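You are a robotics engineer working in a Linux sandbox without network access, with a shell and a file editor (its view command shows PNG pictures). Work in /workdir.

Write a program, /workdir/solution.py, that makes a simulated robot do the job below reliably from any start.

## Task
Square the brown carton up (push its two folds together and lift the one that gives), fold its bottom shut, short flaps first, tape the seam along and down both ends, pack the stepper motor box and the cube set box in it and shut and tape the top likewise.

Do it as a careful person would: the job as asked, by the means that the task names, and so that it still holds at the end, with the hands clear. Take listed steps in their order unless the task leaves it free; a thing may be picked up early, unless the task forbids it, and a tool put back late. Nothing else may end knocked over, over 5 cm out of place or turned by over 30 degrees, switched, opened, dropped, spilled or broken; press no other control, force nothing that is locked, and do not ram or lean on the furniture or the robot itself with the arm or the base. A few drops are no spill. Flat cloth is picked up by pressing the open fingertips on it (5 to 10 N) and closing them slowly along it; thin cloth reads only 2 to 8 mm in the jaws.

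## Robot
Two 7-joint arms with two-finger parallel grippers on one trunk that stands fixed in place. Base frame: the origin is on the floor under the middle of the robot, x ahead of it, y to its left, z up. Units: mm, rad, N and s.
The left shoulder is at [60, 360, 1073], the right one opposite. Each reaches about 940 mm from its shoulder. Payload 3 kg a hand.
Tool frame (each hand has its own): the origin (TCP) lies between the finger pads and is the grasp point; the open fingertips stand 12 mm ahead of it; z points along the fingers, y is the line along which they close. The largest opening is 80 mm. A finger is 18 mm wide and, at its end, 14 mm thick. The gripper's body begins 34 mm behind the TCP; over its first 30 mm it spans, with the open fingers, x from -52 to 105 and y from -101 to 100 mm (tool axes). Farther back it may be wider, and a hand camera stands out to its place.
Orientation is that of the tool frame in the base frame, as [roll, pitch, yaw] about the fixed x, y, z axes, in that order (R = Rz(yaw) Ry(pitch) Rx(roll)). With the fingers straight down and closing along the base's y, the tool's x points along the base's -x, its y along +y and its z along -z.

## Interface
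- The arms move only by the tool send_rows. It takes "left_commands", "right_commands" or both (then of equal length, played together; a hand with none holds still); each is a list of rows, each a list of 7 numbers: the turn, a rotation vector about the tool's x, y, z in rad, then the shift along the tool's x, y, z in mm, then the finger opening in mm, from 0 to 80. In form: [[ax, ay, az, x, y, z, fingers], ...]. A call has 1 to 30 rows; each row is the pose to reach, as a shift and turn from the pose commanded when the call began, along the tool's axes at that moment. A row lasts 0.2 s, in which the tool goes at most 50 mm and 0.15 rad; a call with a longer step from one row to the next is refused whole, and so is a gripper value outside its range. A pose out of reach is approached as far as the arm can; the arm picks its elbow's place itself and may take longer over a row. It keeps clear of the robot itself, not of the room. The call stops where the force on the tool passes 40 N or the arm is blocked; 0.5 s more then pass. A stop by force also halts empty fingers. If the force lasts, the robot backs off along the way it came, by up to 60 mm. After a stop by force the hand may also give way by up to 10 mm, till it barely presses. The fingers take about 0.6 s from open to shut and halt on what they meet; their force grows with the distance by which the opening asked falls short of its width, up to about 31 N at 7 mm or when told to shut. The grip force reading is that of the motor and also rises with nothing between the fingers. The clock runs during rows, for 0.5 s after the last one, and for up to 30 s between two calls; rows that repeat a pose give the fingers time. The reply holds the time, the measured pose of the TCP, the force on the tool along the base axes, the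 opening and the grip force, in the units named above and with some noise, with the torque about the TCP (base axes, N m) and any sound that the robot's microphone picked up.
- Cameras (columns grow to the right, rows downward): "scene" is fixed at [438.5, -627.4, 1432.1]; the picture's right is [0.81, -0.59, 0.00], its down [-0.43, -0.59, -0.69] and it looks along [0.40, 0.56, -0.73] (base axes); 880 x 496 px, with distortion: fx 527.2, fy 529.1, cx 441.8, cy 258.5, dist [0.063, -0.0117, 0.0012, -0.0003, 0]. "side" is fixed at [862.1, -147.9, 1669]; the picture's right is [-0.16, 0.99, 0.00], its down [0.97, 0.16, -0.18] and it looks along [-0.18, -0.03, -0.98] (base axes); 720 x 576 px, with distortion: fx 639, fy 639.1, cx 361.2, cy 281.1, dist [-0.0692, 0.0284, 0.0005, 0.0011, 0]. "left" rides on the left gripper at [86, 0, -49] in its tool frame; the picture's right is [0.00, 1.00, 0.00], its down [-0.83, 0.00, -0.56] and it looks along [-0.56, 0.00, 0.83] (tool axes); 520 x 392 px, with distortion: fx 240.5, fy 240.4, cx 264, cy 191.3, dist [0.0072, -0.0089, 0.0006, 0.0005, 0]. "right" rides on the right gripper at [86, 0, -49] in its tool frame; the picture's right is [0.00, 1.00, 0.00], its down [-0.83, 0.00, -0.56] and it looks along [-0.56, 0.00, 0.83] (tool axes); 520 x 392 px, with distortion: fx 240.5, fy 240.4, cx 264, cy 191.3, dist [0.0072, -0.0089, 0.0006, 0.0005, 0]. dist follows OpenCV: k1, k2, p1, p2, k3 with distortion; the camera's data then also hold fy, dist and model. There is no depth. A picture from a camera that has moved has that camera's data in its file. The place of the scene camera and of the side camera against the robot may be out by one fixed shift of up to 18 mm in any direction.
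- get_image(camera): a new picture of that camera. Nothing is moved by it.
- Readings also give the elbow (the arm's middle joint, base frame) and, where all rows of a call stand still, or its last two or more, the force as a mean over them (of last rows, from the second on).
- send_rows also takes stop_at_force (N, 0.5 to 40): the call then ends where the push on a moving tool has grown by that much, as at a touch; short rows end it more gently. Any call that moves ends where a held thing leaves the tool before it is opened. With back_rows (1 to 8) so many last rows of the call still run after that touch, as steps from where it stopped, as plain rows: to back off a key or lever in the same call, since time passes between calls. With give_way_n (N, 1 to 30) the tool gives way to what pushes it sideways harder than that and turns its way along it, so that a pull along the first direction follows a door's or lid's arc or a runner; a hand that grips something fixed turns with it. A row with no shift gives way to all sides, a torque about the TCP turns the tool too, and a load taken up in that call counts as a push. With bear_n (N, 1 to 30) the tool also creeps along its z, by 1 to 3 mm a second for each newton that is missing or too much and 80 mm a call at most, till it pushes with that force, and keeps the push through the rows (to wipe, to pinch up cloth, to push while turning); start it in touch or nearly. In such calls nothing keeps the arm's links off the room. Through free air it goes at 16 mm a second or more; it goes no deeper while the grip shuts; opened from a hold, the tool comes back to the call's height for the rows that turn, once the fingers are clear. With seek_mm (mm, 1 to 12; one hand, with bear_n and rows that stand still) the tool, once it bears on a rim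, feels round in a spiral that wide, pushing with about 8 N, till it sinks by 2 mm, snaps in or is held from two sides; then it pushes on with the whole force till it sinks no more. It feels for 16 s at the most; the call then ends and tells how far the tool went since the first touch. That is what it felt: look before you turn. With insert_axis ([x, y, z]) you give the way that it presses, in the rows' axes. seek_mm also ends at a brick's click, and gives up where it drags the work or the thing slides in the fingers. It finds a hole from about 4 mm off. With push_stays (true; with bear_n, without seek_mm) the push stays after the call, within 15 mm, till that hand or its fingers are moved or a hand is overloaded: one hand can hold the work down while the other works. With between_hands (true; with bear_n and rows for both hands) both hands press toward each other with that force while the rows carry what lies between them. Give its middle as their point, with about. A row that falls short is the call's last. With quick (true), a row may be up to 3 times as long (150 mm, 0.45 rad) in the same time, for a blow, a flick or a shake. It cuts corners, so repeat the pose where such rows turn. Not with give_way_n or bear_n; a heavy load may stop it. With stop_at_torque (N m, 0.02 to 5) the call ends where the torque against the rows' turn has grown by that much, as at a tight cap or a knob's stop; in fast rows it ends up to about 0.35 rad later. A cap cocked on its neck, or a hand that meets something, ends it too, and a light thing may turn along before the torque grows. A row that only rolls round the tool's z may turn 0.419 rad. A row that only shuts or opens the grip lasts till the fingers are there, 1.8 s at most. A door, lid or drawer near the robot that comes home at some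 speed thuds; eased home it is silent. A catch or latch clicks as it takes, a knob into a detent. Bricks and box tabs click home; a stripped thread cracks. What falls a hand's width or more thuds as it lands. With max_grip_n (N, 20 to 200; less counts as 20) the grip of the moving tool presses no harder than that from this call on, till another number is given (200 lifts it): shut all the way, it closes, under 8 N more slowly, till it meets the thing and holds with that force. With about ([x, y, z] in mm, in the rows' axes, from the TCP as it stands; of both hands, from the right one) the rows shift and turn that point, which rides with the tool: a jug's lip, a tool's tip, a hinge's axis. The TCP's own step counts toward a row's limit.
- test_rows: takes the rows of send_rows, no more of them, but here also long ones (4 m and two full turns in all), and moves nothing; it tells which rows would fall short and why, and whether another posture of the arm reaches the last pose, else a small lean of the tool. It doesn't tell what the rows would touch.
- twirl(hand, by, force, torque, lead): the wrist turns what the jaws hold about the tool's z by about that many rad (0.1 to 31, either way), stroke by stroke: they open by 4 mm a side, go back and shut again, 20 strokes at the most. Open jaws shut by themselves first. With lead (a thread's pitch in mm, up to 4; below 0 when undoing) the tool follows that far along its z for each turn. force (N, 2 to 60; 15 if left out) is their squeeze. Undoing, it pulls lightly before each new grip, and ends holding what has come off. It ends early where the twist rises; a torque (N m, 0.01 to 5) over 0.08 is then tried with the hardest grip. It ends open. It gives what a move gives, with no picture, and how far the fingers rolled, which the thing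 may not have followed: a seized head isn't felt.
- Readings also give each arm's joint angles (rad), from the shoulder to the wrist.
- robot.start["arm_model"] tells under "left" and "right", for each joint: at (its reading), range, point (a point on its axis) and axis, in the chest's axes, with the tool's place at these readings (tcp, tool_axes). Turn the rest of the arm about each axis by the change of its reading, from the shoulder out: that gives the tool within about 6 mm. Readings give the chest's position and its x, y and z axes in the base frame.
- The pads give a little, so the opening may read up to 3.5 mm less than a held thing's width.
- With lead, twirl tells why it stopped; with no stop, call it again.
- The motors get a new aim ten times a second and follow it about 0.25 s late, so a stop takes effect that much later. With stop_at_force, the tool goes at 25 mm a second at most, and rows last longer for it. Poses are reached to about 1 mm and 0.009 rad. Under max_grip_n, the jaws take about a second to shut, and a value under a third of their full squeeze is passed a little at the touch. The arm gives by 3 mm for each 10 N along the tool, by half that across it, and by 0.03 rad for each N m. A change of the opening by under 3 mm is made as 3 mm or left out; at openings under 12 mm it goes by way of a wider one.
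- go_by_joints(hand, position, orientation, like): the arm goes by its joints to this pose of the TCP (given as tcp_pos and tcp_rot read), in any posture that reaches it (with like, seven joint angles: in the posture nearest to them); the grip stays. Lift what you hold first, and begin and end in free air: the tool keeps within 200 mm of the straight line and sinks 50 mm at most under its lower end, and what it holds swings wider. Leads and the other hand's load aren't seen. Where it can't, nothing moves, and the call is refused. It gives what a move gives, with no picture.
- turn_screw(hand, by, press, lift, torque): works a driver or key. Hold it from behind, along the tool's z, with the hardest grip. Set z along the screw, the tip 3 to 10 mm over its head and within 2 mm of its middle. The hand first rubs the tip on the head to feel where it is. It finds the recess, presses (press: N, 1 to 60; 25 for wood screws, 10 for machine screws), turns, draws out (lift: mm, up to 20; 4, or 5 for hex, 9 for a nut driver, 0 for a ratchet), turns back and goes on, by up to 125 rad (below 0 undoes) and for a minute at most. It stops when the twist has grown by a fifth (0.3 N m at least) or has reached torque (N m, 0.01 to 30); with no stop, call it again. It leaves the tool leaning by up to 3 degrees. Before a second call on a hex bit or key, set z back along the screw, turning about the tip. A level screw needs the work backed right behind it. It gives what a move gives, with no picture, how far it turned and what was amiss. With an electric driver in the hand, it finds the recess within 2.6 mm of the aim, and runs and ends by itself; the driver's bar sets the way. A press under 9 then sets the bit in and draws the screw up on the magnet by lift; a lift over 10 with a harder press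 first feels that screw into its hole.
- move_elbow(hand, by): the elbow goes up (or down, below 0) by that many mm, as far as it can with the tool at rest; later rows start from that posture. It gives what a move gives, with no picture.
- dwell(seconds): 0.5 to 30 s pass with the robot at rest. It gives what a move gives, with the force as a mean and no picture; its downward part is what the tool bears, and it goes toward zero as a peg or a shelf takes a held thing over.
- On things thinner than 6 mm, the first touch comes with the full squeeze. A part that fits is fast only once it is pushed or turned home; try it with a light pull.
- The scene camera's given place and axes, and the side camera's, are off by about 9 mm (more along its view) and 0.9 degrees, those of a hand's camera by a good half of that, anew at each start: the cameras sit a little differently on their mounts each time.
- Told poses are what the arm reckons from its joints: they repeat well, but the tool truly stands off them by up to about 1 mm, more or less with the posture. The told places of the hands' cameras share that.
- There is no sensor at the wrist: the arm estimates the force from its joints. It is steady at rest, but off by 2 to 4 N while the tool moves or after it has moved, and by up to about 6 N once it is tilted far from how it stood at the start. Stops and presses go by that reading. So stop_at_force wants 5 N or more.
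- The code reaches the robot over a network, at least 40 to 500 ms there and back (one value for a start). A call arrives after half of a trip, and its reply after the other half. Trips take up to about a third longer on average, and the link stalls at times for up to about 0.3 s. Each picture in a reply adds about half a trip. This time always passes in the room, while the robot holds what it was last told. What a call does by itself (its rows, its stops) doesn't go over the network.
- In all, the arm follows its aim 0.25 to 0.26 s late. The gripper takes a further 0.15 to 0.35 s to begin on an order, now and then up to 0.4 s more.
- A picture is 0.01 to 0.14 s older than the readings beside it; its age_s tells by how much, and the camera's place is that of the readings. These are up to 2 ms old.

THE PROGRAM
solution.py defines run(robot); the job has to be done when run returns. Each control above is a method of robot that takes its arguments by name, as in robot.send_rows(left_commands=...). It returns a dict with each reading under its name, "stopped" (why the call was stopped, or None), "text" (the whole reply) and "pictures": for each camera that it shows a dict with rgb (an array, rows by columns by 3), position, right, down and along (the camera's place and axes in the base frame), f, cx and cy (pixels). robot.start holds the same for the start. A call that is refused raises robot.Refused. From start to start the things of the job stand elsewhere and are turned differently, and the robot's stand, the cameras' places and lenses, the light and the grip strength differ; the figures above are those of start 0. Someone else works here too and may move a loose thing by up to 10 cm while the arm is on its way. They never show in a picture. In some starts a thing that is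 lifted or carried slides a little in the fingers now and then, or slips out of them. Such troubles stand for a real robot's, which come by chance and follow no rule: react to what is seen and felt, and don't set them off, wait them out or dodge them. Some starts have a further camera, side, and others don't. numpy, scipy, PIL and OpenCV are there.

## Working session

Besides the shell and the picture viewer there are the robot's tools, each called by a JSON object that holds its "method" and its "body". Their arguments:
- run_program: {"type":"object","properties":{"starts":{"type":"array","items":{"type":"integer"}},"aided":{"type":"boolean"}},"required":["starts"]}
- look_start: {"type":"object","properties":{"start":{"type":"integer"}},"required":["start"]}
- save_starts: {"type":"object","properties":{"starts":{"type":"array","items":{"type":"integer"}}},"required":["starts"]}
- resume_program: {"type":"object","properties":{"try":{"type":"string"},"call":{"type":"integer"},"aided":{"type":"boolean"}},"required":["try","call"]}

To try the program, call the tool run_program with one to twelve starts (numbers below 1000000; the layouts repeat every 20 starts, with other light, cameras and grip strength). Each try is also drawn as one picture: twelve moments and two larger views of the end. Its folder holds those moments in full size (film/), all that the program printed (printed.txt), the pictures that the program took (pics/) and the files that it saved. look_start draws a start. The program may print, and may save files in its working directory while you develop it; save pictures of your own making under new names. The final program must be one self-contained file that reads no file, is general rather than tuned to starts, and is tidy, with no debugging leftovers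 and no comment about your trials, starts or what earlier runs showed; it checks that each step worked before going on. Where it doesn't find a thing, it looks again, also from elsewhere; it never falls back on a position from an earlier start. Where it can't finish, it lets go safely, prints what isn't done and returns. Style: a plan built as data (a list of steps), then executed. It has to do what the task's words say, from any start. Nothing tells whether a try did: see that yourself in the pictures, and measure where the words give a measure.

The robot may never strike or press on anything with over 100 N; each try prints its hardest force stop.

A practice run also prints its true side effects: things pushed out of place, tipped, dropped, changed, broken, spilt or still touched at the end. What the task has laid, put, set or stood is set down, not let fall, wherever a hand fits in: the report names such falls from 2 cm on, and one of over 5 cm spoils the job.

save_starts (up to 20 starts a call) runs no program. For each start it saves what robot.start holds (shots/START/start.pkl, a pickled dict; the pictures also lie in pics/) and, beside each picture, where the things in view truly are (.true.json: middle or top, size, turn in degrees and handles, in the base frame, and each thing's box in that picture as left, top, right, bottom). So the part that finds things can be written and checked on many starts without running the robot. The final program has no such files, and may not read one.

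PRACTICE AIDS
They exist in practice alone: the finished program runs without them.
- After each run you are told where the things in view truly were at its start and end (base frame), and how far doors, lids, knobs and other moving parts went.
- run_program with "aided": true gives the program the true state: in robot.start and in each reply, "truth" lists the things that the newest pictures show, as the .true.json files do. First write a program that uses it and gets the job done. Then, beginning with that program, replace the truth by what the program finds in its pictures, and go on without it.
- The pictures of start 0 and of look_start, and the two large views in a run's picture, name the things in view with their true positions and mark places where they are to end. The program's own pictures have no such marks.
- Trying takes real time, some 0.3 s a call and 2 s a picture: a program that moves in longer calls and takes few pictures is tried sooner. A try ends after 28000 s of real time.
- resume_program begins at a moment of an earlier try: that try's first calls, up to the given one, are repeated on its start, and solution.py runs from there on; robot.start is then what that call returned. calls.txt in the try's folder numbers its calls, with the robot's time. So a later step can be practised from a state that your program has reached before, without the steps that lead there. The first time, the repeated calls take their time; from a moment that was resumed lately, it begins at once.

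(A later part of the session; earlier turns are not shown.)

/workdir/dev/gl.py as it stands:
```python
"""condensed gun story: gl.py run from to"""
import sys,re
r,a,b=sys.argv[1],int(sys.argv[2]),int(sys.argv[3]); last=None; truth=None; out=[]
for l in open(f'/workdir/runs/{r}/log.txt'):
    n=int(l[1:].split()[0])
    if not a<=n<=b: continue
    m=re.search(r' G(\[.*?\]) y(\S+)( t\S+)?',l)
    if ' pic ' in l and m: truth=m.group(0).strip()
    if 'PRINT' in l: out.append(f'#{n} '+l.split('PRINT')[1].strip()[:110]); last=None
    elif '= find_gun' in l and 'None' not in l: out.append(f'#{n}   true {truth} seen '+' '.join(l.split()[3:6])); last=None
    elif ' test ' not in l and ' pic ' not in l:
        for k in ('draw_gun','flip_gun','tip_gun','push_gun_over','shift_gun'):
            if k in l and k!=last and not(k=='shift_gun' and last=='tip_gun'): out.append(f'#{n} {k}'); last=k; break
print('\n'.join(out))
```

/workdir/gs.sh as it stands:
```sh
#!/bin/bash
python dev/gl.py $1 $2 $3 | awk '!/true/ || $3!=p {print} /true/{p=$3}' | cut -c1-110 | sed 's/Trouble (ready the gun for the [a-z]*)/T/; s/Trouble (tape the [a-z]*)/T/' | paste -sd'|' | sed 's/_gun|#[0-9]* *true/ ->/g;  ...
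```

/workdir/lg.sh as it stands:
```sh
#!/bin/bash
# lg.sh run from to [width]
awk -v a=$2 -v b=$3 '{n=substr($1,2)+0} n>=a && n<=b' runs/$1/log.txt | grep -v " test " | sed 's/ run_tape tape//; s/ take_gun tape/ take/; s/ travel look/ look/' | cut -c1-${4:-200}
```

{"method": "run_program", "body": {"starts": [20,24,27,26,31,37], "aided": true}}

```text
start 20: the program ran to its end; ended at 1324 s after 710 calls; force stops 0; side effects: none; picture: runs/049_start20/film.png
truly, at the start (base frame, mm): brown carton middle [774.0, -180.0, 742.0], turned -122.0 degrees; stepper motor box middle [830.0, -15.0, 765.0], turned 98.0 degrees; brown carton inside top [740.0, -159.0, 813.0], turned -122.0 degrees; cube set box middle [712.0, 57.0, 755.0], turned 45.0 degrees; brown carton right bottom flap middle [618.0, -284.0, 744.0], turned to -0.0 degrees (shut 90.0, open 0.0); brown carton back bottom flap middle [631.0, -256.0, 751.0], turned to 0.0 degrees (shut 90.0, open 0.0); brown carton right wall middle [684.0, -325.0, 744.0], turned to 2.0 degrees (shut 90.0, open 0.0); brown carton back wall middle [700.0, -299.0, 751.0], turned to 178.0 degrees (shut 90.0, open 0.0); brown carton front bottom flap middle [705.0, -137.0, 742.0], turned to 0.0 degrees (shut 90.0, open 0.0); brown carton right top flap middle [749.0, -365.0, 744.0], turned to -0.0 degrees (shut 90.0, open 0.0); brown carton back top flap middle [769.0, -342.0, 751.0], turned to 0.0 degrees (shut 90.0, open 0.0); brown carton left bottom flap middle [724.0, -114.0, 748.0], turned to 0.0 degrees (shut 90.0, open 0.0); brown carton left wall middle [790.0, -155.0, 748.0], turned to 2.0 degrees (shut 90.0, open 0.0)
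truly, at the end (base frame, mm): brown carton middle [703.0, 0.0, 856.0], turned 166.0 degrees; stepper motor box middle [795.0, 247.0, 765.0], turned 0.0 degrees; brown carton inside top [686.0, -70.0, 896.0], turned 166.0 degrees; cube set box middle [645.0, 247.0, 755.0], turned 0.0 degrees; brown carton back bottom flap middle [669.0, -110.0, 923.0], turned to 53.2 degrees (shut 90.0, open 0.0); brown carton back wall middle [661.0, -138.0, 856.0], turned to 92.8 degrees (shut 90.0, open 0.0); brown carton right bottom flap middle [618.0, -54.0, 895.0], turned to 95.1 degrees (shut 90.0, open 0.0); brown carton right wall middle [584.0, -44.0, 856.0], turned to 87.2 degrees (shut 90.0, open 0.0); brown carton back top flap middle [662.0, -137.0, 775.0], turned to 1.0 degrees (shut 90.0, open 0.0); brown carton left bottom flap middle [747.0, -84.0, 895.0], turned to 95.2 degrees (shut 90.0, open 0.0); brown carton front bottom flap middle [696.0, -28.0, 923.0], turned to 53.3 degrees (shut 90.0, open 0.0); brown carton right top flap middle [584.0, -44.0, 779.0], turned to 0.0 degrees (shut 90.0, open 0.0); brown carton left wall middle [781.0, -94.0, 856.0], turned to 87.2 degrees (shut 90.0, open 0.0)
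truly, parts that move: brown carton right bottom flap turns from 90 (shut) to 0 (open) degrees: -0 at the start, -0 to 157.6 on the way, 95.1 at the end; brown carton back bottom flap turns from 90 (shut) to 0 (open) degrees: 0 at the start, -51.1 to 90.5 on the way, 53.2 at the end; brown carton right wall turns from 90 (shut) to 0 (open) degrees: 2 at the start, 2 to 135 on the way, 87.2 at the end; brown carton back wall turns from 90 (shut) to 0 (open) degrees: 178 at the start, 45 to 178 on the way, 92.8 at the end; brown carton front bottom flap turns from 90 (shut) to 0 (open) degrees: 0 at the start, -54.2 to 90.5 on the way, 53.3 at the end; brown carton right top flap turns from 90 (shut) to 0 (open) degrees: -0 at the start, -0 to -0 on the way, 0 at the end; brown carton back top flap turns from 90 (shut) to 0 (open) degrees: 0 at the start, -1.1 to 2.6 on the way, 1 at the end; brown carton left bottom flap turns from 90 (shut) to 0 (open) degrees: 0 at the start, 0 to 157.7 on the way, 95.2 at the end
#200 Trouble (tape the bottom): injected drop 8.4.
#252 Trouble (tape the bottom): injected drop 8.5.
#365 Trouble (tape the bottom): injected drop 10.1.
#482 Trouble (tape the bottom): injected drop 8.1.
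#575 Trouble (tape the bottom): injected drop 8.6.

start 24: the program ran to its end; ended at 923 s after 514 calls; force stops 1, the hardest at 40 N; side effects: none; picture: runs/049_start24/film.png
truly, at the start (base frame, mm): brown carton middle [761.0, -119.0, 742.0], turned -106.0 degrees; stepper motor box middle [909.0, 163.0, 765.0], turned 34.0 degrees; brown carton inside top [723.0, -108.0, 813.0], turned -106.0 degrees; cube set box middle [679.0, 76.0, 755.0], turned -87.0 degrees; brown carton right bottom flap middle [639.0, -261.0, 744.0], turned to -0.0 degrees (shut 90.0, open 0.0); brown carton back bottom flap middle [644.0, -231.0, 751.0], turned to 0.0 degrees (shut 90.0, open 0.0); brown carton back wall middle [722.0, -254.0, 751.0], turned to 178.0 degrees (shut 90.0, open 0.0); brown carton front bottom flap middle [683.0, -97.0, 742.0], turned to 0.0 degrees (shut 90.0, open 0.0); brown carton back top flap middle [800.0, -276.0, 751.0], turned to 0.0 degrees (shut 90.0, open 0.0); brown carton left bottom flap middle [695.0, -69.0, 748.0], turned to 0.0 degrees (shut 90.0, open 0.0); brown carton left wall middle [769.0, -91.0, 748.0], turned to 2.0 degrees (shut 90.0, open 0.0); red tape gun middle [804.0, -451.0, 769.0], turned 4.0 degrees; brown carton front top flap middle [839.0, -142.0, 742.0], turned to 0.0 degrees (shut 90.0, open 0.0); brown carton left top flap middle [843.0, -112.0, 748.0], turned to 0.0 degrees (shut 90.0, open 0.0)
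truly, at the end (base frame, mm): brown carton middle [705.0, -7.0, 856.0], turned 169.0 degrees; stepper motor box middle [648.0, 346.0, 765.0], turned 0.0 degrees; brown carton inside top [692.0, -77.0, 896.0], turned 169.0 degrees; cube set box middle [798.0, 346.0, 755.0], turned 180.0 degrees; brown carton back bottom flap middle [678.0, -119.0, 923.0], turned to 53.3 degrees (shut 90.0, open 0.0); brown carton back wall middle [672.0, -147.0, 856.0], turned to 92.8 degrees (shut 90.0, open 0.0); brown carton right bottom flap middle [623.0, -66.0, 895.0], turned to 95.2 degrees (shut 90.0, open 0.0); brown carton right wall middle [589.0, -58.0, 856.0], turned to 87.2 degrees (shut 90.0, open 0.0); brown carton back top flap middle [673.0, -146.0, 775.0], turned to 1.2 degrees (shut 90.0, open 0.0); brown carton front bottom flap middle [700.0, -35.0, 923.0], turned to 53.3 degrees (shut 90.0, open 0.0); brown carton left bottom flap middle [754.0, -87.0, 896.0], turned to 93.6 degrees (shut 90.0, open 0.0); brown carton right top flap middle [589.0, -58.0, 779.0], turned to 0.0 degrees (shut 90.0, open 0.0)
truly, parts that move: brown carton right bottom flap turns from 90 (shut) to 0 (open) degrees: -0 at the start, -0 to 157.6 on the way, 95.2 at the end; brown carton back bottom flap turns from 90 (shut) to 0 (open) degrees: 0 at the start, -53.4 to 90.6 on the way, 53.3 at the end; brown carton back wall turns from 90 (shut) to 0 (open) degrees: 178 at the start, 45 to 178 on the way, 92.8 at the end; brown carton front bottom flap turns from 90 (shut) to 0 (open) degrees: 0 at the start, -49.6 to 90.5 on the way, 53.3 at the end; brown carton back top flap turns from 90 (shut) to 0 (open) degrees: 0 at the start, -1 to 2.2 on the way, 1.2 at the end; brown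 carton left bottom flap turns from 90 (shut) to 0 (open) degrees: 0 at the start, 0 to 155.1 on the way, 93.6 at the end; brown carton left wall turns from 90 (shut) to 0 (open) degrees: 2 at the start, 2 to 135 on the way, 87.2 at the end; brown carton front top flap turns from 90 (shut) to 0 (open) degrees: 0 at the start, -0.8 to 4.4 on the way, 1.4 at the end
#58 Trouble (move the boxes out of the way): stopped in row 4 (left hand): the force on the tool passed its limit at 40 N (the readings are from after the stop).
#224 Trouble (tape the bottom): injected drop 9.3.
#263 Trouble (tape the bottom): injected drop 7.7.
#316 Trouble (tape the bottom): injected drop 9.7.
#319 Trouble (taking the gun away): the tape gun is not in the jaws.
#390 Trouble (tape the bottom): injected drop 7.7.
#442 Trouble (tape the bottom): injected drop 10.2.

start 27: the program ran to its end; ended at 2135 s after 1733 calls; force stops 3, the hardest at 40 N; side effects: none; picture: runs/049_start27/film.png
truly, at the start (base frame, mm): brown carton middle [757.0, -136.0, 742.0], turned -91.0 degrees; stepper motor box middle [874.0, 112.0, 765.0], turned 76.0 degrees; brown carton inside top [718.0, -135.0, 813.0], turned -91.0 degrees; cube set box middle [721.0, 61.0, 755.0], turned 60.0 degrees; brown carton back bottom flap middle [673.0, -274.0, 751.0], turned to 0.0 degrees (shut 90.0, open 0.0); brown carton right bottom flap middle [676.0, -304.0, 744.0], turned to -0.0 degrees (shut 90.0, open 0.0); brown carton front bottom flap middle [676.0, -134.0, 742.0], turned to 0.0 degrees (shut 90.0, open 0.0); brown carton back wall middle [754.0, -276.0, 751.0], turned to 178.0 degrees (shut 90.0, open 0.0); brown carton right wall middle [753.0, -306.0, 744.0],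 turned to 2.0 degrees (shut 90.0, open 0.0); brown carton left bottom flap middle [681.0, -104.0, 748.0], turned to 0.0 degrees (shut 90.0, open 0.0)
truly, at the end (base frame, mm): brown carton middle [708.0, 2.0, 856.0], turned 168.0 degrees; stepper motor box middle [645.0, 349.0, 765.0], turned 0.0 degrees; brown carton inside top [694.0, -69.0, 896.0], turned 168.0 degrees; cube set box middle [796.0, 347.0, 755.0], turned 0.0 degrees; brown carton back bottom flap middle [678.0, -110.0, 923.0], turned to 53.3 degrees (shut 90.0, open 0.0); brown carton back wall middle [673.0, -138.0, 856.0], turned to 92.8 degrees (shut 90.0, open 0.0); red tape gun middle [758.0, -310.0, 789.0], turned 148.0 degrees; brown carton right bottom flap middle [625.0, -56.0, 895.0], turned to 95.2 degrees (shut 90.0, open 0.0); brown carton right wall middle [591.0, -48.0, 856.0], turned to 87.2 degrees (shut 90.0, open 0.0); brown carton back top flap middle [673.0, -137.0, 775.0], turned to 1.5 degrees (shut 90.0, open 0.0); brown carton front bottom flap middle [702.0, -26.0, 923.0], turned to 53.2 degrees (shut 90.0, open 0.0); brown carton left bottom flap middle [756.0, -80.0, 897.0], turned to 92.6 degrees (shut 90.0, open 0.0); brown carton right top flap middle [591.0, -47.0, 779.0], turned to -0.0 degrees (shut 90.0, open 0.0)
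truly, parts that move: brown carton back bottom flap turns from 90 (shut) to 0 (open) degrees: 0 at the start, -51.6 to 90.5 on the way, 53.3 at the end; brown carton right bottom flap turns from 90 (shut) to 0 (open) degrees: -0 at the start, -0 to 157.6 on the way, 95.2 at the end; brown carton front bottom flap turns from 90 (shut) to 0 (open) degrees: 0 at the start, -51.9 to 90.4 on the way, 53.2 at the end; brown carton back wall turns from 90 (shut) to 0 (open) degrees: 178 at the start, 45 to 178 on the way, 92.8 at the end; brown carton right wall turns from 90 (shut) to 0 (open) degrees: 2 at the start, 2 to 135 on the way, 87.2 at the end; brown carton left bottom flap turns from 90 (shut) to 0 (open) degrees: 0 at the start, 0 to 153.5 on the way, 92.6 at the end; brown carton right top flap turns from 90 (shut) to 0 (open) degrees: -0 at the start, -0 to -0 on the way, -0 at the end; brown carton back top flap turns from 90 (shut) to 0 (open) degrees: 0 at the start, -1.2 to 2.2 on the way, 1.5 at the end
#189 Trouble (tape the bottom): injected drop 9.4.
#193 Trouble (taking the gun away): stopped in row 4 (right hand): the held thing left the tool.
#287 Trouble (tape the bottom): injected drop 10.0.
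#365 Trouble (tape the bottom): injected drop 8.8.
#417 Trouble (tape the bottom): injected drop 10.1.
#510 Trouble (ready the gun for the bottom): stopped in row 3 (right hand): the force on the tool passed its limit at 40 N (the readings are from after the stop).
#609 Trouble (ready the gun for the bottom): stopped in row 4 (right hand): the force on the tool passed its limit at 40 N (the readings are from after the stop).
#661 Trouble (ready the gun for the bottom): stopped in row 2 (right hand): the force on the tool passed its limit at 40 N (the readings are from after the stop).
#857 Trouble (ready the gun for the bottom): the tape gun is not to be seen.
#859 Trouble (letting go): a pose is out of reach.
#860 Trouble (letting go): a pose is out of reach.
#862 Trouble (letting go): a pose is out of reach.
#907 Trouble (tape the bottom): injected drop 10.5.
#1324 Trouble (ready the gun for the bottom): the tape gun does not stay where it is put.
#1730 Trouble (ready the gun for the bottom): the tape gun does not stay where it is put.
#1733 Not done: ready the gun for the bottom; tape the bottom; leave the gun in its place; check the bottom tape; turn the carton over; spread the long top flaps; pack the step

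start 26: the program ran to its end; ended at 1082 s after 607 calls; force stops 0; side effects: none; picture: runs/049_start26/film.png
truly, at the start (base frame, mm): stepper motor box middle [932.0, 153.0, 765.0], turned 69.0 degrees; brown carton inside top [729.0, -127.0, 813.0], turned -105.0 degrees; cube set box middle [739.0, 56.0, 755.0], turned 32.0 degrees; brown carton back bottom flap middle [653.0, -252.0, 751.0], turned to 0.0 degrees (shut 90.0, open 0.0); brown carton right bottom flap middle [650.0, -282.0, 744.0], turned to -0.0 degrees (shut 90.0, open 0.0); brown carton front bottom flap middle [689.0, -117.0, 742.0], turned to 0.0 degrees (shut 90.0, open 0.0); brown carton back wall middle [732.0, -273.0, 751.0], turned to 178.0 degrees (shut 90.0, open 0.0); brown carton left bottom flap middle [700.0, -88.0, 748.0], turned to 0.0 degrees (shut 90.0, open 0.0); brown carton right wall middle [724.0, -302.0, 744.0], turned to 2.0 degrees (shut 90.0, open 0.0); brown carton left wall middle [775.0, -108.0, 748.0], turned to 2.0 degrees (shut 90.0, open 0.0)
truly, at the end (base frame, mm): brown carton middle [702.0, -1.0, 856.0], turned 166.0 degrees; stepper motor box middle [795.0, 292.0, 765.0], turned 0.0 degrees; brown carton inside top [685.0, -71.0, 896.0], turned 166.0 degrees; cube set box middle [646.0, 291.0, 755.0], turned 0.0 degrees; brown carton back bottom flap middle [668.0, -111.0, 924.0], turned to 53.2 degrees (shut 90.0, open 0.0); brown carton back wall middle [661.0, -139.0, 856.0], turned to 92.8 degrees (shut 90.0, open 0.0); brown carton right bottom flap middle [617.0, -55.0, 895.0], turned to 95.2 degrees (shut 90.0, open 0.0); brown carton right wall middle [583.0, -45.0, 856.0], turned to 87.2 degrees (shut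 90.0, open 0.0); brown carton back top flap middle [662.0, -138.0, 775.0], turned to 1.4 degrees (shut 90.0, open 0.0); brown carton left bottom flap middle [747.0, -84.0, 896.0], turned to 94.4 degrees (shut 90.0, open 0.0); brown carton front bottom flap middle [696.0, -29.0, 923.0], turned to 53.3 degrees (shut 90.0, open 0.0); brown carton right top flap middle [583.0, -45.0, 779.0], turned to 0.1 degrees (shut 90.0, open 0.0); brown carton left wall middle [781.0, -95.0, 856.0], turned to 87.2 degrees (shut 90.0, open 0.0)
truly, parts that move: brown carton back bottom flap turns from 90 (shut) to 0 (open) degrees: 0 at the start, -51.9 to 90.3 on the way, 53.2 at the end; brown carton right bottom flap turns from 90 (shut) to 0 (open) degrees: -0 at the start, -0 to 157.7 on the way, 95.2 at the end; brown carton front bottom flap turns from 90 (shut) to 0 (open) degrees: 0 at the start, -52.5 to 90.5 on the way, 53.3 at the end; brown carton back wall turns from 90 (shut) to 0 (open) degrees: 178 at the start, 45 to 178 on the way, 92.8 at the end; brown carton left bottom flap turns from 90 (shut) to 0 (open) degrees: 0 at the start, 0 to 156.1 on the way, 94.4 at the end; brown carton right wall turns from 90 (shut) to 0 (open) degrees: 2 at the start, 2 to 135 on the way, 87.2 at the end; brown carton left wall turns from 90 (shut) to 0 (open) degrees: 2 at the start, 2 to 135 on the way, 87.2 at the end; brown carton right top flap turns from 90 (shut) to 0 (open) degrees: -0 at the start, -0 to 0.1 on the way, 0.1 at the end
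#217 Trouble (tape the bottom): injected drop 8.0.
#283 Trouble (tape the bottom): injected drop 10.0.
#325 Trouble (ready the gun for the bottom): the tape gun is not to be seen.
#327 Trouble (letting go): a pose is out of reach.
#328 Trouble (letting go): a pose is out of reach.
#330 Trouble (letting go): a pose is out of reach.
#378 Trouble (tape the bottom): injected drop 8.2.
#428 Trouble (tape the bottom): injected drop 7.6.
#480 Trouble (tape the bottom): injected drop 10.7.

start 31: the program ran to its end; ended at 1613 s after 875 calls; force stops 2, the hardest at 40 N; side effects: none; picture: runs/049_start31/film.png
truly, at the start (base frame, mm): brown carton middle [728.0, -37.0, 742.0], turned -101.0 degrees; stepper motor box middle [777.0, 125.0, 765.0], turned 148.0 degrees; brown carton inside top [689.0, -29.0, 813.0], turned -101.0 degrees; cube set box middle [738.0, 232.0, 755.0], turned -112.0 degrees; brown carton right bottom flap middle [619.0, -189.0, 744.0], turned to -0.0 degrees (shut 90.0, open 0.0); brown carton back bottom flap middle [621.0, -158.0, 751.0], turned to 0.0 degrees (shut 90.0, open 0.0); brown carton right wall middle [695.0, -204.0, 744.0], turned to 2.0 degrees (shut 90.0, open 0.0); brown carton back wall middle [701.0, -174.0, 751.0], turned to 178.0 degrees (shut 90.0, open 0.0); brown carton right top flap middle [771.0, -219.0, 744.0], turned to -0.0 degrees (shut 90.0, open 0.0); red tape gun middle [739.0, -426.0, 769.0], turned 11.0 degrees; brown carton back top flap middle [780.0, -190.0, 751.0], turned to 0.0 degrees (shut 90.0, open 0.0); brown carton front bottom flap middle [648.0, -21.0, 742.0], turned to 0.0 degrees (shut 90.0, open 0.0); brown carton left bottom flap middle [658.0, 8.0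, 748.0], turned to 0.0 degrees (shut 90.0, open 0.0); brown carton left wall middle [734.0, -8.0, 748.0], turned to 2.0 degrees (shut 90.0, open 0.0); brown carton front top flap middle [808.0, -53.0, 742.0], turned to 0.0 degrees (shut 90.0, open 0.0); brown carton left top flap middle [810.0, -23.0, 748.0], turned to 0.0 degrees (shut 90.0, open 0.0)
truly, at the end (base frame, mm): brown carton middle [703.0, -9.0, 856.0], turned 166.0 degrees; stepper motor box middle [798.0, 346.0, 765.0], turned 0.0 degrees; brown carton inside top [685.0, -78.0, 896.0], turned 166.0 degrees; cube set box middle [596.0, 347.0, 755.0], turned 180.0 degrees; brown carton back bottom flap middle [668.0, -119.0, 923.0], turned to 53.3 degrees (shut 90.0, open 0.0); brown carton back wall middle [661.0, -146.0, 856.0], turned to 92.8 degrees (shut 90.0, open 0.0); brown carton right bottom flap middle [617.0, -63.0, 895.0], turned to 95.2 degrees (shut 90.0, open 0.0); brown carton right wall middle [583.0, -53.0, 856.0], turned to 87.2 degrees (shut 90.0, open 0.0); brown carton back top flap middle [662.0, -146.0, 775.0], turned to 1.3 degrees (shut 90.0, open 0.0); brown carton left bottom flap middle [747.0, -92.0, 896.0], turned to 93.6 degrees (shut 90.0, open 0.0); brown carton front bottom flap middle [696.0, -36.0, 923.0], turned to 53.3 degrees (shut 90.0, open 0.0); red tape gun middle [740.0, -427.0, 769.0], turned 11.0 degrees; brown carton right top flap middle [583.0, -53.0, 779.0], turned to 0.0 degrees (shut 90.0, open 0.0); brown carton left wall middle [781.0, -102.0, 856.0], turned to 87.2 degrees (shut 90.0, open 0.0)
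truly, parts that move: brown carton right bottom flap turns from 90 (shut) to 0 (open) degrees: -0 at the start, -0 to 157.6 on the way, 95.2 at the end; brown carton back bottom flap turns from 90 (shut) to 0 (open) degrees: 0 at the start, -52.4 to 90.5 on the way, 53.3 at the end; brown carton right wall turns from 90 (shut) to 0 (open) degrees: 2 at the start, 2 to 135 on the way, 87.2 at the end; brown carton back wall turns from 90 (shut) to 0 (open) degrees: 178 at the start, 45 to 178 on the way, 92.8 at the end; brown carton right top flap turns from 90 (shut) to 0 (open) degrees: -0 at the start, -0 to -0 on the way, 0 at the end; brown carton back top flap turns from 90 (shut) to 0 (open) degrees: 0 at the start, -1.1 to 1.9 on the way, 1.3 at the end; brown carton front bottom flap turns from 90 (shut) to 0 (open) degrees: 0 at the start, -54 to 90.4 on the way, 53.3 at the end; brown carton left bottom flap turns from 90 (shut) to 0 (open) degrees: 0 at the start, 0 to 154.9 on the way, 93.6 at the end
#189 Trouble (tape the bottom): injected drop 10.0.
#260 Trouble (tape the bottom): injected drop 9.7.
#342 Trouble (tape the bottom): injected drop 9.0.
#472 Trouble (ready the gun for the bottom): stopped in row 3 (right hand): the force on the tool passed its limit at 40 N (the readings are from after the stop).
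#524 Trouble (ready the gun for the bottom): stopped in row 2 (right hand): the force on the tool passed its limit at 40 N (the readings are from after the stop).
#565 Trouble (ready the gun for the bottom): the tape gun is not to be seen.
#567 Trouble (letting go): a pose is out of reach.
#614 Trouble (tape the bottom): injected drop 7.5.
#665 Trouble (tape the bottom): injected drop 10.6.

start 37: the program ran to its end; ended at 1417 s after 630 calls; force stops 0; side effects: none; picture: runs/049_start37/film.png
truly, at the start (base frame, mm): brown carton middle [668.0, -117.0, 742.0], turned -62.0 degrees; stepper motor box middle [823.0, 43.0, 765.0], turned -159.0 degrees; brown carton inside top [633.0, -135.0, 813.0], turned -62.0 degrees; cube set box middle [777.0, 191.0, 755.0], turned 139.0 degrees; brown carton back bottom flap middle [661.0, -278.0, 751.0], turned to 0.0 degrees (shut 90.0, open 0.0); brown carton front bottom flap middle [596.0, -154.0, 742.0], turned to 0.0 degrees (shut 90.0, open 0.0); brown carton left bottom flap middle [585.0, -126.0, 748.0], turned to 0.0 degrees (shut 90.0, open 0.0); brown carton right bottom flap middle [678.0, -303.0, 744.0], turned to -0.0 degrees (shut 90.0, open 0.0); brown carton back wall middle [733.0, -240.0, 751.0], turned to 178.0 degrees (shut 90.0, open 0.0); brown carton left wall middle [654.0, -90.0, 748.0], turned to 2.0 degrees (shut 90.0, open 0.0); brown carton right wall middle [747.0, -267.0, 744.0], turned to 2.0 degrees (shut 90.0, open 0.0); brown carton left top flap middle [723.0, -54.0, 748.0], turned to 0.0 degrees (shut 90.0, open 0.0); brown carton front top flap middle [740.0, -79.0, 742.0], turned to 0.0 degrees (shut 90.0, open 0.0)
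truly, at the end (base frame, mm): brown carton middle [704.0, -10.0, 856.0], turned 165.0 degrees; stepper motor box middle [794.0, 298.0, 765.0], turned 180.0 degrees; brown carton inside top [686.0, -79.0, 896.0], turned 165.0 degrees; cube set box middle [595.0, 298.0, 755.0], turned 0.0 degrees; brown carton back bottom flap middle [669.0, -119.0, 923.0], turned to 53.3 degrees (shut 90.0, open 0.0); brown carton back wall middle [661.0, -147.0, 856.0], turned to 92.8 degrees (shut 90.0, open 0.0); brown carton right bottom flap middle [618.0, -63.0, 895.0], turned to 95.1 degrees (shut 90.0, open 0.0); brown carton right wall middle [584.0, -53.0, 856.0], turned to 87.2 degrees (shut 90.0, open 0.0); brown carton back top flap middle [662.0, -146.0, 775.0], turned to 1.3 degrees (shut 90.0, open 0.0); brown carton left bottom flap middle [747.0, -94.0, 895.0], turned to 95.0 degrees (shut 90.0, open 0.0); brown carton front bottom flap middle [697.0, -37.0, 923.0], turned to 53.3 degrees (shut 90.0, open 0.0); brown carton right top flap middle [584.0, -53.0, 779.0], turned to 0.0 degrees (shut 90.0, open 0.0); brown carton left wall middle [781.0, -104.0, 856.0], turned to 87.2 degrees (shut 90.0, open 0.0)
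truly, parts that move: brown carton back bottom flap turns from 90 (shut) to 0 (open) degrees: 0 at the start, -52.3 to 90.5 on the way, 53.3 at the end; brown carton front bottom flap turns from 90 (shut) to 0 (open) degrees: 0 at the start, -55 to 90.5 on the way, 53.3 at the end; brown carton left bottom flap turns from 90 (shut) to 0 (open) degrees: 0 at the start, 0 to 156.9 on the way, 95 at the end; brown carton right bottom flap turns from 90 (shut) to 0 (open) degrees: -0 at the start, -0 to 157.2 on the way, 95.1 at the end; brown carton back wall turns from 90 (shut) to 0 (open) degrees: 178 at the start, 45 to 178 on the way, 92.8 at the end; brown carton left wall turns from 90 (shut) to 0 (open) degrees: 2 at the start, 2 to 135 on the way, 87.2 at the end; brown carton right wall turns from 90 (shut) to 0 (open) degrees: 2 at the start, 2 to 135 on the way, 87.2 at the end; brown carton left top flap turns from 90 (shut) to 0 (open) degrees: 0 at the start, 0 to 0 on the way, 0 at the end
#189 Trouble (tape the bottom): injected drop 10.2.
#301 Trouble (tape the bottom): injected drop 10.4.
#370 Trouble (tape the bottom): injected drop 9.7.
#453 Trouble (tape the bottom): injected drop 9.5.
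#457 Trouble (taking the gun away): stopped in row 9 (right hand): the held thing left the tool.
#555 Trouble (tape the bottom): injected drop 10.2.
```

```bash
cd /workdir; ./gs.sh 049_start27 417 1733 | head -70; echo; ./gs.sh 049_start31 342 614 | head -30
```

```text
#417 T: injected drop 10.1.
#435   true G[747,-263,789] y168.0 t90
#464 draw -> G[748,-327,789] y168.0 t90
#507 draw_gun
#510 T: stopped in row 3 (right hand): the force on the tool passed its l
#563 draw -> G[746,-390,789] y170.0 t90
#606 draw_gun
#609 T: stopped in row 4 (right hand): the force on the tool passed its l
#629   true G[747,-390,789] y170.0 t90
#658 draw_gun
#661 T: stopped in row 2 (right hand): the force on the tool passed its l
#681   true G[747,-387,789] y170.0 t90
#710 draw -> G[743,-445,789] y175.0 t90
#757 draw -> G[719,-538,789] y144.0 t90
#819 draw -> G[714,-475,789] y115.0 t90
#841 tip_gun
#857 T: the tape gun is not to be seen.
#859 Trouble (letting go): a pose is out of reach.
#860 Trouble (letting go): a pose is out of reach.
#862 Trouble (letting go): a pose is out of reach.
#871   true G[723,-453,769] y20.0
#877 shift -> G[828,-552,769] y20.0
#907 T: injected drop 10.5.
#925   true G[771,-219,789] y-180.0 t90
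#954 draw -> G[758,-313,789] y146.0 t90
#1008 draw_gun
#1051 draw_gun
#1094 draw_gun
#1137 draw_gun
#1180 draw_gun
#1223 draw -> G[758,-312,789] y146.0 t90
#1266 draw_gun
#1309 draw_gun
#1324 T: the tape gun does not stay where it is put.
#1371 draw_gun
#1414 draw_gun
#1457 draw -> G[758,-311,789] y147.0 t90
#1500 draw_gun
#1543 draw_gun
#1586 draw -> G[758,-310,789] y148.0 t90
#1629 draw_gun
#1672 draw_gun
#1715 draw_gun
#1730 T: the tape gun does not stay where it is put.
#1733 Not done: ready the gun for the bottom; tape the bottom; leave the gun in its place; check the bottom ta

#342 T: injected drop 9.0.
#360   true G[700,-271,789] y-148.0 t90
#365 draw_gun
#384 draw -> G[697,-363,789] y-178.0 t90
#426 draw_gun
#469 draw_gun
#472 T: stopped in row 3 (right hand): the force on the tool passed its l
#521 draw_gun
#524 T: stopped in row 2 (right hand): the force on the tool passed its l
#544   true G[697,-358,789] y-179.0 t90
#549 tip_gun
#565 T: the tape gun is not to be seen.
#567 Trouble (letting go): a pose is out of reach.
#579   true G[676,-468,769] y20.0
#585 shift -> G[740,-427,769] y11.0
#614 T: injected drop 7.5.
```

```bash
cd /workdir && ./lg.sh 049_start24 44 66 200 | cut -c1-220 | head -50; cat fin/f_boxes.py
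```

```text
#44 56s  jaws shift_box stow_boxes l[626,347,778] e[-0,0.1,0.3] F[-2,-1,3] o79.9 
#46 57s  look see_box shift_box stow_boxes l[626,347,866] e[0.1,-0.1,0.7] F[-2,-1,2] o79.9 r[500,-360,1080] e[0,0.1,0.1] F[1,1,0] o80.0 
#47 63s  look see_box shift_box stow_boxes l[574,349,961] e[0.5,0,-0.1] F[-2,-1,0] o79.9 T[0.22,-0.18,0.01] r[500,-360,1080] e[-0.1,-0.1,0.1] F[-2,2,-0] o80.0 T[-0.17,-0.35,-0.09] 
#48 64s  look see_box shift_box stow_boxes l[570,349,968] e[0.2,0.1,0.2] F[0,-0,0] o79.9 r[500,-360,1080] e[-0.1,-0.1,0.1] F[-2,2,0] o80.0 T[-0.16,-0.36,-0.16] 
#49 pic left look see_box shift_box stow_boxes  C[741.5,-186.5,746.5] y-106.0 t0 w2 S[648,346,765] y0.0 Q[679,76,755] y-87.0
#49 = find_box B[648.6,344.7] y-0.4 (70.0, 50.0, 50.0) 0.4s
#50 67s  travel rest shift_box stow_boxes l[500,360,1080] e[-0.2,-0.2,0.3] F[-2,-0,1] o79.9 T[0.11,-0.23,0.04] r[500,-360,1080] e[-0.2,-0.1,0.1] F[0,0,-1] o80.0 
#53 70s  travel come_to_box take_box shift_box st l[677,75,832] e[-0.5,-0.1,0.1] F[-2,-1,0] o79.9 T[0.13,-0.23,0] 
#54 pic left come_to_box take_box shift_box stow_boxe  C[741.5,-186.5,746.5] y-106.0 t0 w2 S[648,346,765] y0.0 Q[679,76,755] y-87.0
#54 = refit_box (B[676.8,74.5] y92.7 (80.0, 55.0, 30.0) 0.94) 0.0s
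#55 71s  take_box shift_box stow_boxes l[677,74,816] e[0.1,-0.2,-0.1] F[-3,0,1] o79.9 T[0.02,-0.31,-0.03] 
#56 74s  take_box shift_box stow_boxes l[676,74,762] e[-0.3,-0.2,0.5] F[-2,-1,1] o79.9 T[0.18,-0.3,-0.07] 
#57 76s  jaws take_box shift_box stow_boxes l[677,74,762] e[-0,-0.5,0.5] F[-2,-1,2] o54.8 
#58 77s  carry_box shift_box stow_boxes l[687,97,782] e[-108.3,-250.2,12.7] F[-1,0,2] o44.8 STOP stopped in row 4 (left hand): the force on the tool passed its limit at 40 N (the readings are from aft
#58 PRINT Trouble (move the boxes out of the way): stopped in row 4 (left hand): the force on the tool passed its limit at 40 N (the readings are from after the stop).
#59 79s  jaws let_go withdraw withdraw l[686,94,783] e[-1,-2.5,0.3] F[-1,-0,2] o64.8 r[500,-360,1080] e[-0.1,-0.1,0.1] F[-1,1,2] o80.0 T[-0.23,-0.14,-0.1] 
#60 80s  travel rest let_go withdraw withdraw l[685,94,862] e[-1.7,-2.3,-0.3] F[-2,0,0] o64.8 r[500,-360,1080] e[0,-0.1,0] F[-0,0,1] o80.0 
#61 84s  travel rest let_go withdraw withdraw l[498,358,1081] e[-1.5,-1.9,0.6] F[-1,-0,1] o79.8 r[500,-360,1080] e[-0.2,0,0.1] F[0,1,-0] o80.0 
#62 85s go_b ease withdraw withdraw l[500,360,1080] e[0.5,-0.4,0.3] F[0,-0,1] o79.8 r[500,-360,1080] e[-0.2,-0.1,0.2] F[-1,-1,-2] o80.0 
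#63 86s go_b ease withdraw withdraw l[501,360,1080] e[0.6,-0.5,0.3] F[1,-0,1] o79.8 r[500,-360,1080] e[-0.1,-0.2,0.1] F[-1,-0,-1] o80.0 
#63 STEP 1 move the boxes out of the way
#65 90s  look see_carton l[659,-89,966] e[0,-0.2,-0.3] F[-2,-0,1] o79.8 r[805,-298,966] e[-0.3,-0,-0.3] F[0,0,1] o80.0 
#66 pic left look see_carton  C[741.5,-186.5,746.5] y-106.0 t0 w2 S[648,346,765] y0.0 Q[679,77,755] y-89.0 G[804,-451,769] y4.0
# ---------------------------------------------------------------- the two boxes

def obstacles(job, name):
    """The bench, the things on it but this box, and all that may stand at its back."""
    back = max(job.near_edge + 310, job.boxes[name].x + 65)
    others = [box for other, box in job.boxes.items() if other != name]
    return ([job.bench_block(), block((back, 1400), (-900, 180), (0, 1300))]
            + job.carton.parts() + placed(job.gun, GUN_BODY) + [part for box in others for part in box.parts()])


def free(job, name, grip, box):
    """Whether the open hand at this grip, and the box at this place, keep clear of everything."""
    around = obstacles(job, name)
    return (clearance(placed(grip, hand_shape(80)), around + box.parts()) > 4
            and clearance(box.parts(), around[1:]) > 0)


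def shifting_grips(box):
    """Grips in the box's frame, upright ones first; the leaning ones reach farther."""
    for lean, quarter in itertools.product((0, 20, -30, -45, -55), range(4)):
        side, (along, across) = heading(90 * quarter), box.size[:2][::-1 if quarter % 2 else 1]
        if across < 72:
            place = side * np.clip(lean / 30, -1, 1) * (along / 2 - 16) + Z * max(box.size[2] - 14, 21)
            yield pose(place, leaning(side, lean))


def come_to_box(job, hand, name, hover, opening):
    """Go over the box and see that it is still there."""
    box = job.boxes[name]
    job.travel(grips={hand: 80}, **{hand: hover})
    seen, worth = refit_box(name, box, [job.view(hand)])
    if worth < 0.55 or flat_distance((seen.x, seen.y), (box.x, box.y)) > 12 or abs(seen.yaw - box.yaw) > 10:
        raise Trouble(f'the {name} is not where it was')
    job.boxes[name], job.arms.grip[hand] = seen, opening
    return seen


def take_box(job, hand, name, grip):
    """Take the box by a grip that is given in its frame."""
    arms, box = job.arms, job.boxes[name]
    seen = come_to_box(job, hand, name, moved(box.frame() @ grip, 70 * Z), 80)
    arms.move(**{hand: moved(seen.frame() @ grip, 55 * Z)})
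    if arms.move(step=5, touch=12, **{hand: seen.frame() @ grip}):
        raise Trouble(f'the fingers met something over the {name}')
    arms.jaws(**{hand: 0})
    if abs(arms.opening(hand) + 1 - np.abs(grip[:3, 1]) @ box.size) > 6:
        raise Trouble(f'the grip on the {name} is bad')


def carry_box(job, hand, name, way, **how):
    """Move the held box; if it is lost, note where to look for it."""
    width = job.arms.opening(hand)
    try:
        job.arms.move(settle=1, **how, **{hand: way})
        if job.arms.opening(hand) < width - 8:
            raise Trouble(f'the {name} has left the fingers')
    finally:
        x, y, _ = job.arms.at(hand)[:3, 3]
        job.boxes[name] = replace(job.boxes[name], x=x, y=y)


def stowed(job, name):
    box = job.boxes[name]
    return (job.left_end - 75 < box.y < job.left_end - 25 and box.x < 815 and abs(wrap(box.yaw, 180)) < 20)


def places_for(job, hand, name):
    """Where to put a box: along the bench's left end or, failing that, nearer to the left hand."""
    box = job.boxes[name]
    xs = sorted(np.linspace(job.near_edge + 55, 795, 5), key=lambda x: -abs(x - (job.near_edge + 850) / 2))
    ends = [replace(box, x=x, y=job.left_end - 48, yaw=yaw) for x in xs for yaw in (0, 180)] * (hand == 'left')
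    now = flat_distance((box.x, box.y), SHOULDER['left'])
    between = [replace(box, x=x, y=y) for y in range(200, -41, -40) for x in xs
               if flat_distance((x, y), SHOULDER['left']) < min(now - 40, 750)]
    return [place for place in ends + between
            if all(flat_distance((place.x, place.y), (other.x, other.y)) > 115
                   for key, other in job.boxes.items() if key != name)]


def shift_box(job, name):
    """Move the box to or toward its waiting place, if a hand can; tell whether one could."""
    box, arms = job.boxes[name], job.arms
    job.rest(*HANDS)
    for hand, grip in itertools.product(HANDS, shifting_grips(box)):
        start = box.frame() @ grip
        way = job.over(hand, moved(start, 70 * Z)) + [start]
        if not (within_arm(hand, start) and free(job, name, start, box) and arms.reaches(**{hand: way})):
            continue
        for place in places_for(job, hand, name):
            end = place.frame() @ grip
            if not (within_arm(hand, end) and free(job, name, end, place)):
                continue
            path, around = line(hand, start, end, 10), obstacles(job, name)[2:]
            load = hand_shape(80) + placed(np.linalg.inv(start), box.parts())
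            lift = next((rise for rise in (20, 45, 70, 100) if all(
                clearance(placed(moved(T, rise * Z), load), around) > 8 for T in path)), job.headroom() - job.bench)
            across = [moved(start, lift * Z), moved(end, lift * Z), moved(end, 8 * Z)]
            if arms.reaches(**{hand: way + across + [end]}):
                take_box(job, hand, name, grip)
                carry_box(job, hand, name, [moved(arms.aim[hand], lift * Z)] + across[1:], step=25)
                carry_box(job, hand, name, moved(end, Z), step=4)
                arms.jaws(**{hand: 80})
                job.boxes[name] = place
                job.see_box(name)
                return True
    return False


def draw_box_nearer(job, name):
    """Press on a box that no grip reaches and slide it toward the left hand; tell whether a hand could."""
    box, arms = job.boxes[name], job.arms
    top = carry(box.frame(), Z * box.size[2])
    spots = ((35, 0), (44, 0), (44, 0.4), (44, 0.8), (50, 0.85))     # the lean, and how far toward the nearest corner
    for (lean, share), hand, off in itertools.product(spots, HANDS, (-25, 0, -60, 25)):
        side = heading(yaw_of(SHOULDER[hand] - top))
        corner = max(box.parts()[0][1::2], key=lambda point: point @ side)
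        start = fingertip(top + share * (corner - top), leaning(side, lean), 1)
        pull = 100 * heading(yaw_of(SHOULDER['left'] - top) + off)
        places = [replace(box, x=box.x + k * pull[0], y=box.y + k * pull[1]) for k in (0, 0.5, 1)]
        way = [moved(start, -8 * Z), moved(start, pull - 8 * Z)]
        if (all(free(job, name, moved(start, 6 * Z + k * pull), place) for k, place in zip((0, 0.5, 1), places))
                and within_arm(hand, start) and arms.reaches(**{hand: job.over(hand, start) + way})):
            come_to_box(job, hand, name, moved(start, 50 * Z), 0)
            arms.move(step=6, settle=2, **{hand: way[0]})
            arms.move(step=10, settle=2, **{hand: way[1]})
            job.boxes[name] = places[-1]
            job.see_box(name)
            return True
    return False


def stow_boxes(job):
    """Set both boxes down along the bench's left end, where they are out of the way."""
    for name in job.boxes:
        job.see_box(name)
    for _ in range(6):
        astray = sorted((name for name in job.boxes if not stowed(job, name)), key=lambda name: -job.boxes[name].y)
        if not astray:
            return
        if not any(move(job, name) for move in (shift_box, draw_box_nearer) for name in astray):
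            raise Trouble('no hand can take the ' + ' or the '.join(astray))
    raise Trouble('the boxes are still in the way')


def box_inside(job, name):
    """Whether the box shows in the carton, seen from above."""
    mouth = job.carton.mouth()
    inside = carry(mouth, block(range(-95, 96, 5), range(-65, 66, 5), [-45]))[None]
    for view in job.look({'left': orbit(carry(mouth, -60 * Z), job.carton.yaw + 40, 83, 280)}):
        if sample(view.layer(BOX_COLOUR[name]), view.project(inside)).mean() > 0.04:
            job.boxes[name] = replace(job.boxes[name], x=job.carton.x, y=job.carton.y)
            return True
    return False


def pack(job, name, end):
    """Lower the box into this end (1 far, -1 near) of the carton, with the camera toward the other.

    The hand's body comes to rest on the long flaps, so a low box is held by one end and goes in aslant."""
    arms = job.arms
    if box_inside(job, name):
        return
    for _ in range(3):
        box = job.see_box(name)
        job.rest(*HANDS)
        offset, lean = (5, 0) if box.size[2] > 45 else (box.size[0] / 2 - 14, 18)
        grips = [fingertip(side * offset + Z * (box.size[2] - 12.5), leaning(side, lean)) for side in (X, -X)]
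        grips = [grip for grip in grips if free(job, name, box.frame() @ grip, box) and job.reaches(left=box.frame() @ grip)]
        if grips or not shift_box(job, name):
            break
    if not grips:
        raise Trouble(f'the left hand cannot take the {name}')
    mouth = job.carton.mouth()
    inside = mouth @ pose([end * (43 - offset), 0, 0], leaning(-end * X))
    take_box(job, 'left', name, max(grips, key=lambda grip: (box.frame() @ grip)[:3, 0] @ inside[:3, 0]))
    carry_box(job, 'left', name, job.over('left', moved(inside, 20 * Z), hang=box.size[2] + 15), step=30)
    carry_box(job, 'left', name, moved(inside, -39 * Z), step=6)
    arms.jaws(left=min(arms.opening('left') + 20, 80))
    arms.move(left=moved(inside, 30 * Z), step=15)
    if not box_inside(job, name):
        raise Trouble(f'the {name} is not seen in the carton')
```

```bash
cd /workdir && ./lg.sh 049_start27 985 1052 220 | sed 's/l\[[^r]*r\[/r[/; s/C\[[^G]*G\[/G[/' | grep -v "test_rows\|reaches" | cut -c1-200 | tail -24; ./lg.sh 049_start27 838 872 220 | sed 's/l\[[^r]*r\[/r[/; s/C\[[^G]*G\[/G[/' | grep -v "test_rows\|reaches" | cut -c1-170 | tail -40
```

```text
#1008 1462s  travel draw_gun bring_gun ready_gun r[736,-293,899] e[-0.4,0.5,-0.2] F[-0,-1,-1] o20.1 T[-0.05,-0.05,-0.32] 
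#1009 1465s  draw_gun bring_gun ready_gun r[737,-293,867] e[0.7,0.5,15.1] F[1,-0,1] o19.7 T[-0.19,0.06,-0.47] STOP stopped in row 14 (right hand): the force on the tool changed by as much as was asked
#1010 1467s  draw_gun bring_gun ready_gun r[736,-294,866] e[-0.1,-0.5,3.3] F[-0,-0,7] o19.9 T[0.02,0.06,-0.36] 
#1011 1470s  draw_gun bring_gun ready_gun r[722,-378,863] e[-0.1,-0.9,0.1] F[0,-0,-0] o20.1 T[-0.11,0.22,-0.37] 
#1013 1472s  look see_gun bring_gun ready_gun r[722,-378,992] e[0.3,-0.8,-0.7] F[1,-1,-1] o20.1 T[0.12,0.03,-0.23] 
#1014 1474s  look see_gun bring_gun ready_gun r[712,-337,967] e[-0.5,-0.2,-0.5] F[-0,-0,-1] o80.1 T[-0.16,-0.08,-0.34] 
#1015 pic right look see_gun bring_gun ready_gun  G[758,-313,789] y146.0 t90
#1015 = find_gun None 0.4s
#1017 1476s  look see_gun bring_gun ready_gun r[712,-338,992] e[-0.3,-0.5,-0.7] F[1,-0,-1] o80.1 T[0,0.03,-0.33] 
#1018 1479s  look see_gun bring_gun ready_gun r[710,-435,986] e[0.6,-0.1,0.1] F[0,-1,-0] o80.1 T[0.09,-0.08,-0.28] 
#1019 pic right look see_gun bring_gun ready_gun  G[758,-313,789] y146.0 t90
#1019 = find_gun None 0.5s
#1021 1480s  look see_gun bring_gun ready_gun r[709,-436,994] e[0.3,-0.2,0.1] F[1,0,-2] o80.1 T[-0.01,0,-0.32] 
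#1022 1484s  look see_gun bring_gun ready_gun r[714,-254,996] e[-0.7,-0.1,0] F[1,-1,-1] o80.1 T[-0.01,0.14,-0.36] 
#1023 pic right look see_gun bring_gun ready_gun  G[758,-313,789] y146.0 t90
#1023 = find_gun T[756.9,-313.9,791.7] y146.1 z21.8 3.4s
#1024 1491s  travel rest bring_gun ready_gun r[500,-361,1081] e[-0,-1.2,1.4] F[1,-0,-0] o80.1 T[0.12,0.21,-0.3] 
#1025 1492s go_b ease bring_gun ready_gun r[500,-360,1080] e[0.2,0,0.2] F[-1,-1,-0] o80.1 T[0.2,0.16,-0.24] 
#1051 1500s  travel draw_gun bring_gun ready_gun r[737,-294,899] e[0.4,0.1,-0.5] F[-0,0,-1] o19.7 T[0.02,-0.02,-0.29] 
#1052 1503s  draw_gun bring_gun ready_gun r[737,-294,866] e[0.9,-0.1,13.4] F[0,-2,-0] o19.7 T[0.03,0.06,-0.28] STOP stopped in row 15 (right hand): the force on the tool changed by as much as was aske
#841 1246s  travel grip_gun shift_gun tip_gun bring_ r[763,-579,880] e[-0.2,-0.2,-0.6] F[-1,-1,-0] o59.5 
#842 pic right grip_gun shift_gun tip_gun bring_gun rea  Cfront[709,2,856] y168.0 t90 S[645,349,765] y0.0 Q[796,347,755] y0.0 G[714,-475,789] y115.0 t90
#842 = refit_gun (T[714.9,-476.4,792.5] y115.2 z22.3 0.88) 0.0s
#843 1248s  grip_gun shift_gun tip_gun bring_gun rea r[759,-569,818] e[-0.2,-0.1,1.2] F[-0,-1,-0] o59.5 T[0.07,0.02,-0.47] 
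#844 1250s  grip_gun shift_gun tip_gun bring_gun rea r[755,-562,772] e[-0.2,-0,0.3] F[-1,-1,0] o59.5 
#845 1252s  jaws grip_gun shift_gun tip_gun bring_gu r[755,-562,772] e[0.2,0.2,0.3] F[-1,-1,-0] o34.0 T[0.02,-0.14,-0.36] 
#846 1259s  shift_gun tip_gun bring_gun ready_gun r[643,-480,820] e[-0.4,-0,0.5] F[-2,-1,-2] o34.0 T[0.2,0.08,-0.34] 
#847 1261s  shift_gun tip_gun bring_gun ready_gun r[640,-466,845] e[-0.2,0.8,-0.2] F[-2,-0,-5] o33.8 T[0.09,0.34,-0.28] 
#848 1263s  release_gun shift_gun tip_gun bring_gun  r[642,-468,835] e[0.9,-1.1,4.4] F[-3,-1,5] o34.2 T[0.99,-0.43,0.02] 
#849 1266s  jaws release_gun shift_gun tip_gun bring r[642,-468,835] e[0.9,-1.3,4.4] F[-2,-1,-1] o60.2 T[0.27,-0.1,-0.4] 
#850 1268s  release_gun shift_gun tip_gun bring_gun  r[686,-544,894] e[-0.2,-0.1,-0.2] F[-2,-0,-1] o60.0 T[0.24,0.18,-0.42] 
#857 PRINT Trouble (ready the gun for the bottom): the tape gun is not to be seen.
#858 1271s  jaws let_go withdraw withdraw r[686,-543,895] e[-0.3,0.3,0.1] F[-1,-0,-1] o80.1 T[0.28,0.15,-0.44] 
#859 1272s  travel rest let_go withdraw withdraw r[684,-543,969] e[-2,0.8,-74.8] F[-1,-0,-1] o80.1 T[0.4,-0.05,-0.4] right hand out of reach, approached as far as the arm
#859 PRINT Trouble (letting go): a pose is out of reach.
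#860 1274s  travel rest let_go withdraw withdraw r[682,-542,995] e[-1.7,1.1,-48.7] F[-2,0,-2] o80.1 T[0.22,0,-0.24] right hand out of reach, approached as far as the arm 
#860 PRINT Trouble (letting go): a pose is out of reach.
#861 1275s  travel rest let_go withdraw withdraw l[500,360,1080] e[-0.2,0.2,0.2] F[-0,0,1] o80.1 
#862 1277s  travel rest let_go withdraw withdraw r[680,-541,1018] e[-2.7,1.1,-25.6] F[-1,-0,-1] o80.1 T[0.3,0.07,-0.14] right hand out of reach, approached as far as the 
#862 PRINT Trouble (letting go): a pose is out of reach.
#863 1278s go_b ease withdraw withdraw r[680,-540,1018] e[0.1,0.2,0.1] F[-0,-0,-1] o80.1 T[0.29,0.08,-0.13] 
#864 1282s go_b ease withdraw withdraw r[501,-360,1080] e[-178.9,180.6,61.7] F[0,-0,-1] o80.1 T[-0.04,-0.19,-0.39] 
#864 STEP 8 ready the gun for the bottom
#866 1286s  look see_carton r[756,-180,1063] e[-0.1,0.1,-0.9] F[0,0,-1] o80.1 T[0.01,0.15,-0.28] 
#867 pic left look see_carton  G[723,-453,769] y20.0
#868 pic right look see_carton  G[723,-453,769] y20.0
#868 = find_carton C[691.7,-68.6] y-12.2 w88.7 f[53,102,52,106] r0 p0 b740.6 0.4s
#870 1292s  look see_gun ready_gun r[617,-435,968] e[0.1,-0.1,-0.1] F[1,-0,-1] o80.1 T[-0.12,0.13,-0.22] 
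#871 pic right look see_gun ready_gun  G[723,-453,769] y20.0
#871 = find_gun T[723.5,-453.6,769.6] y19.8 z0.0 0.4s
```

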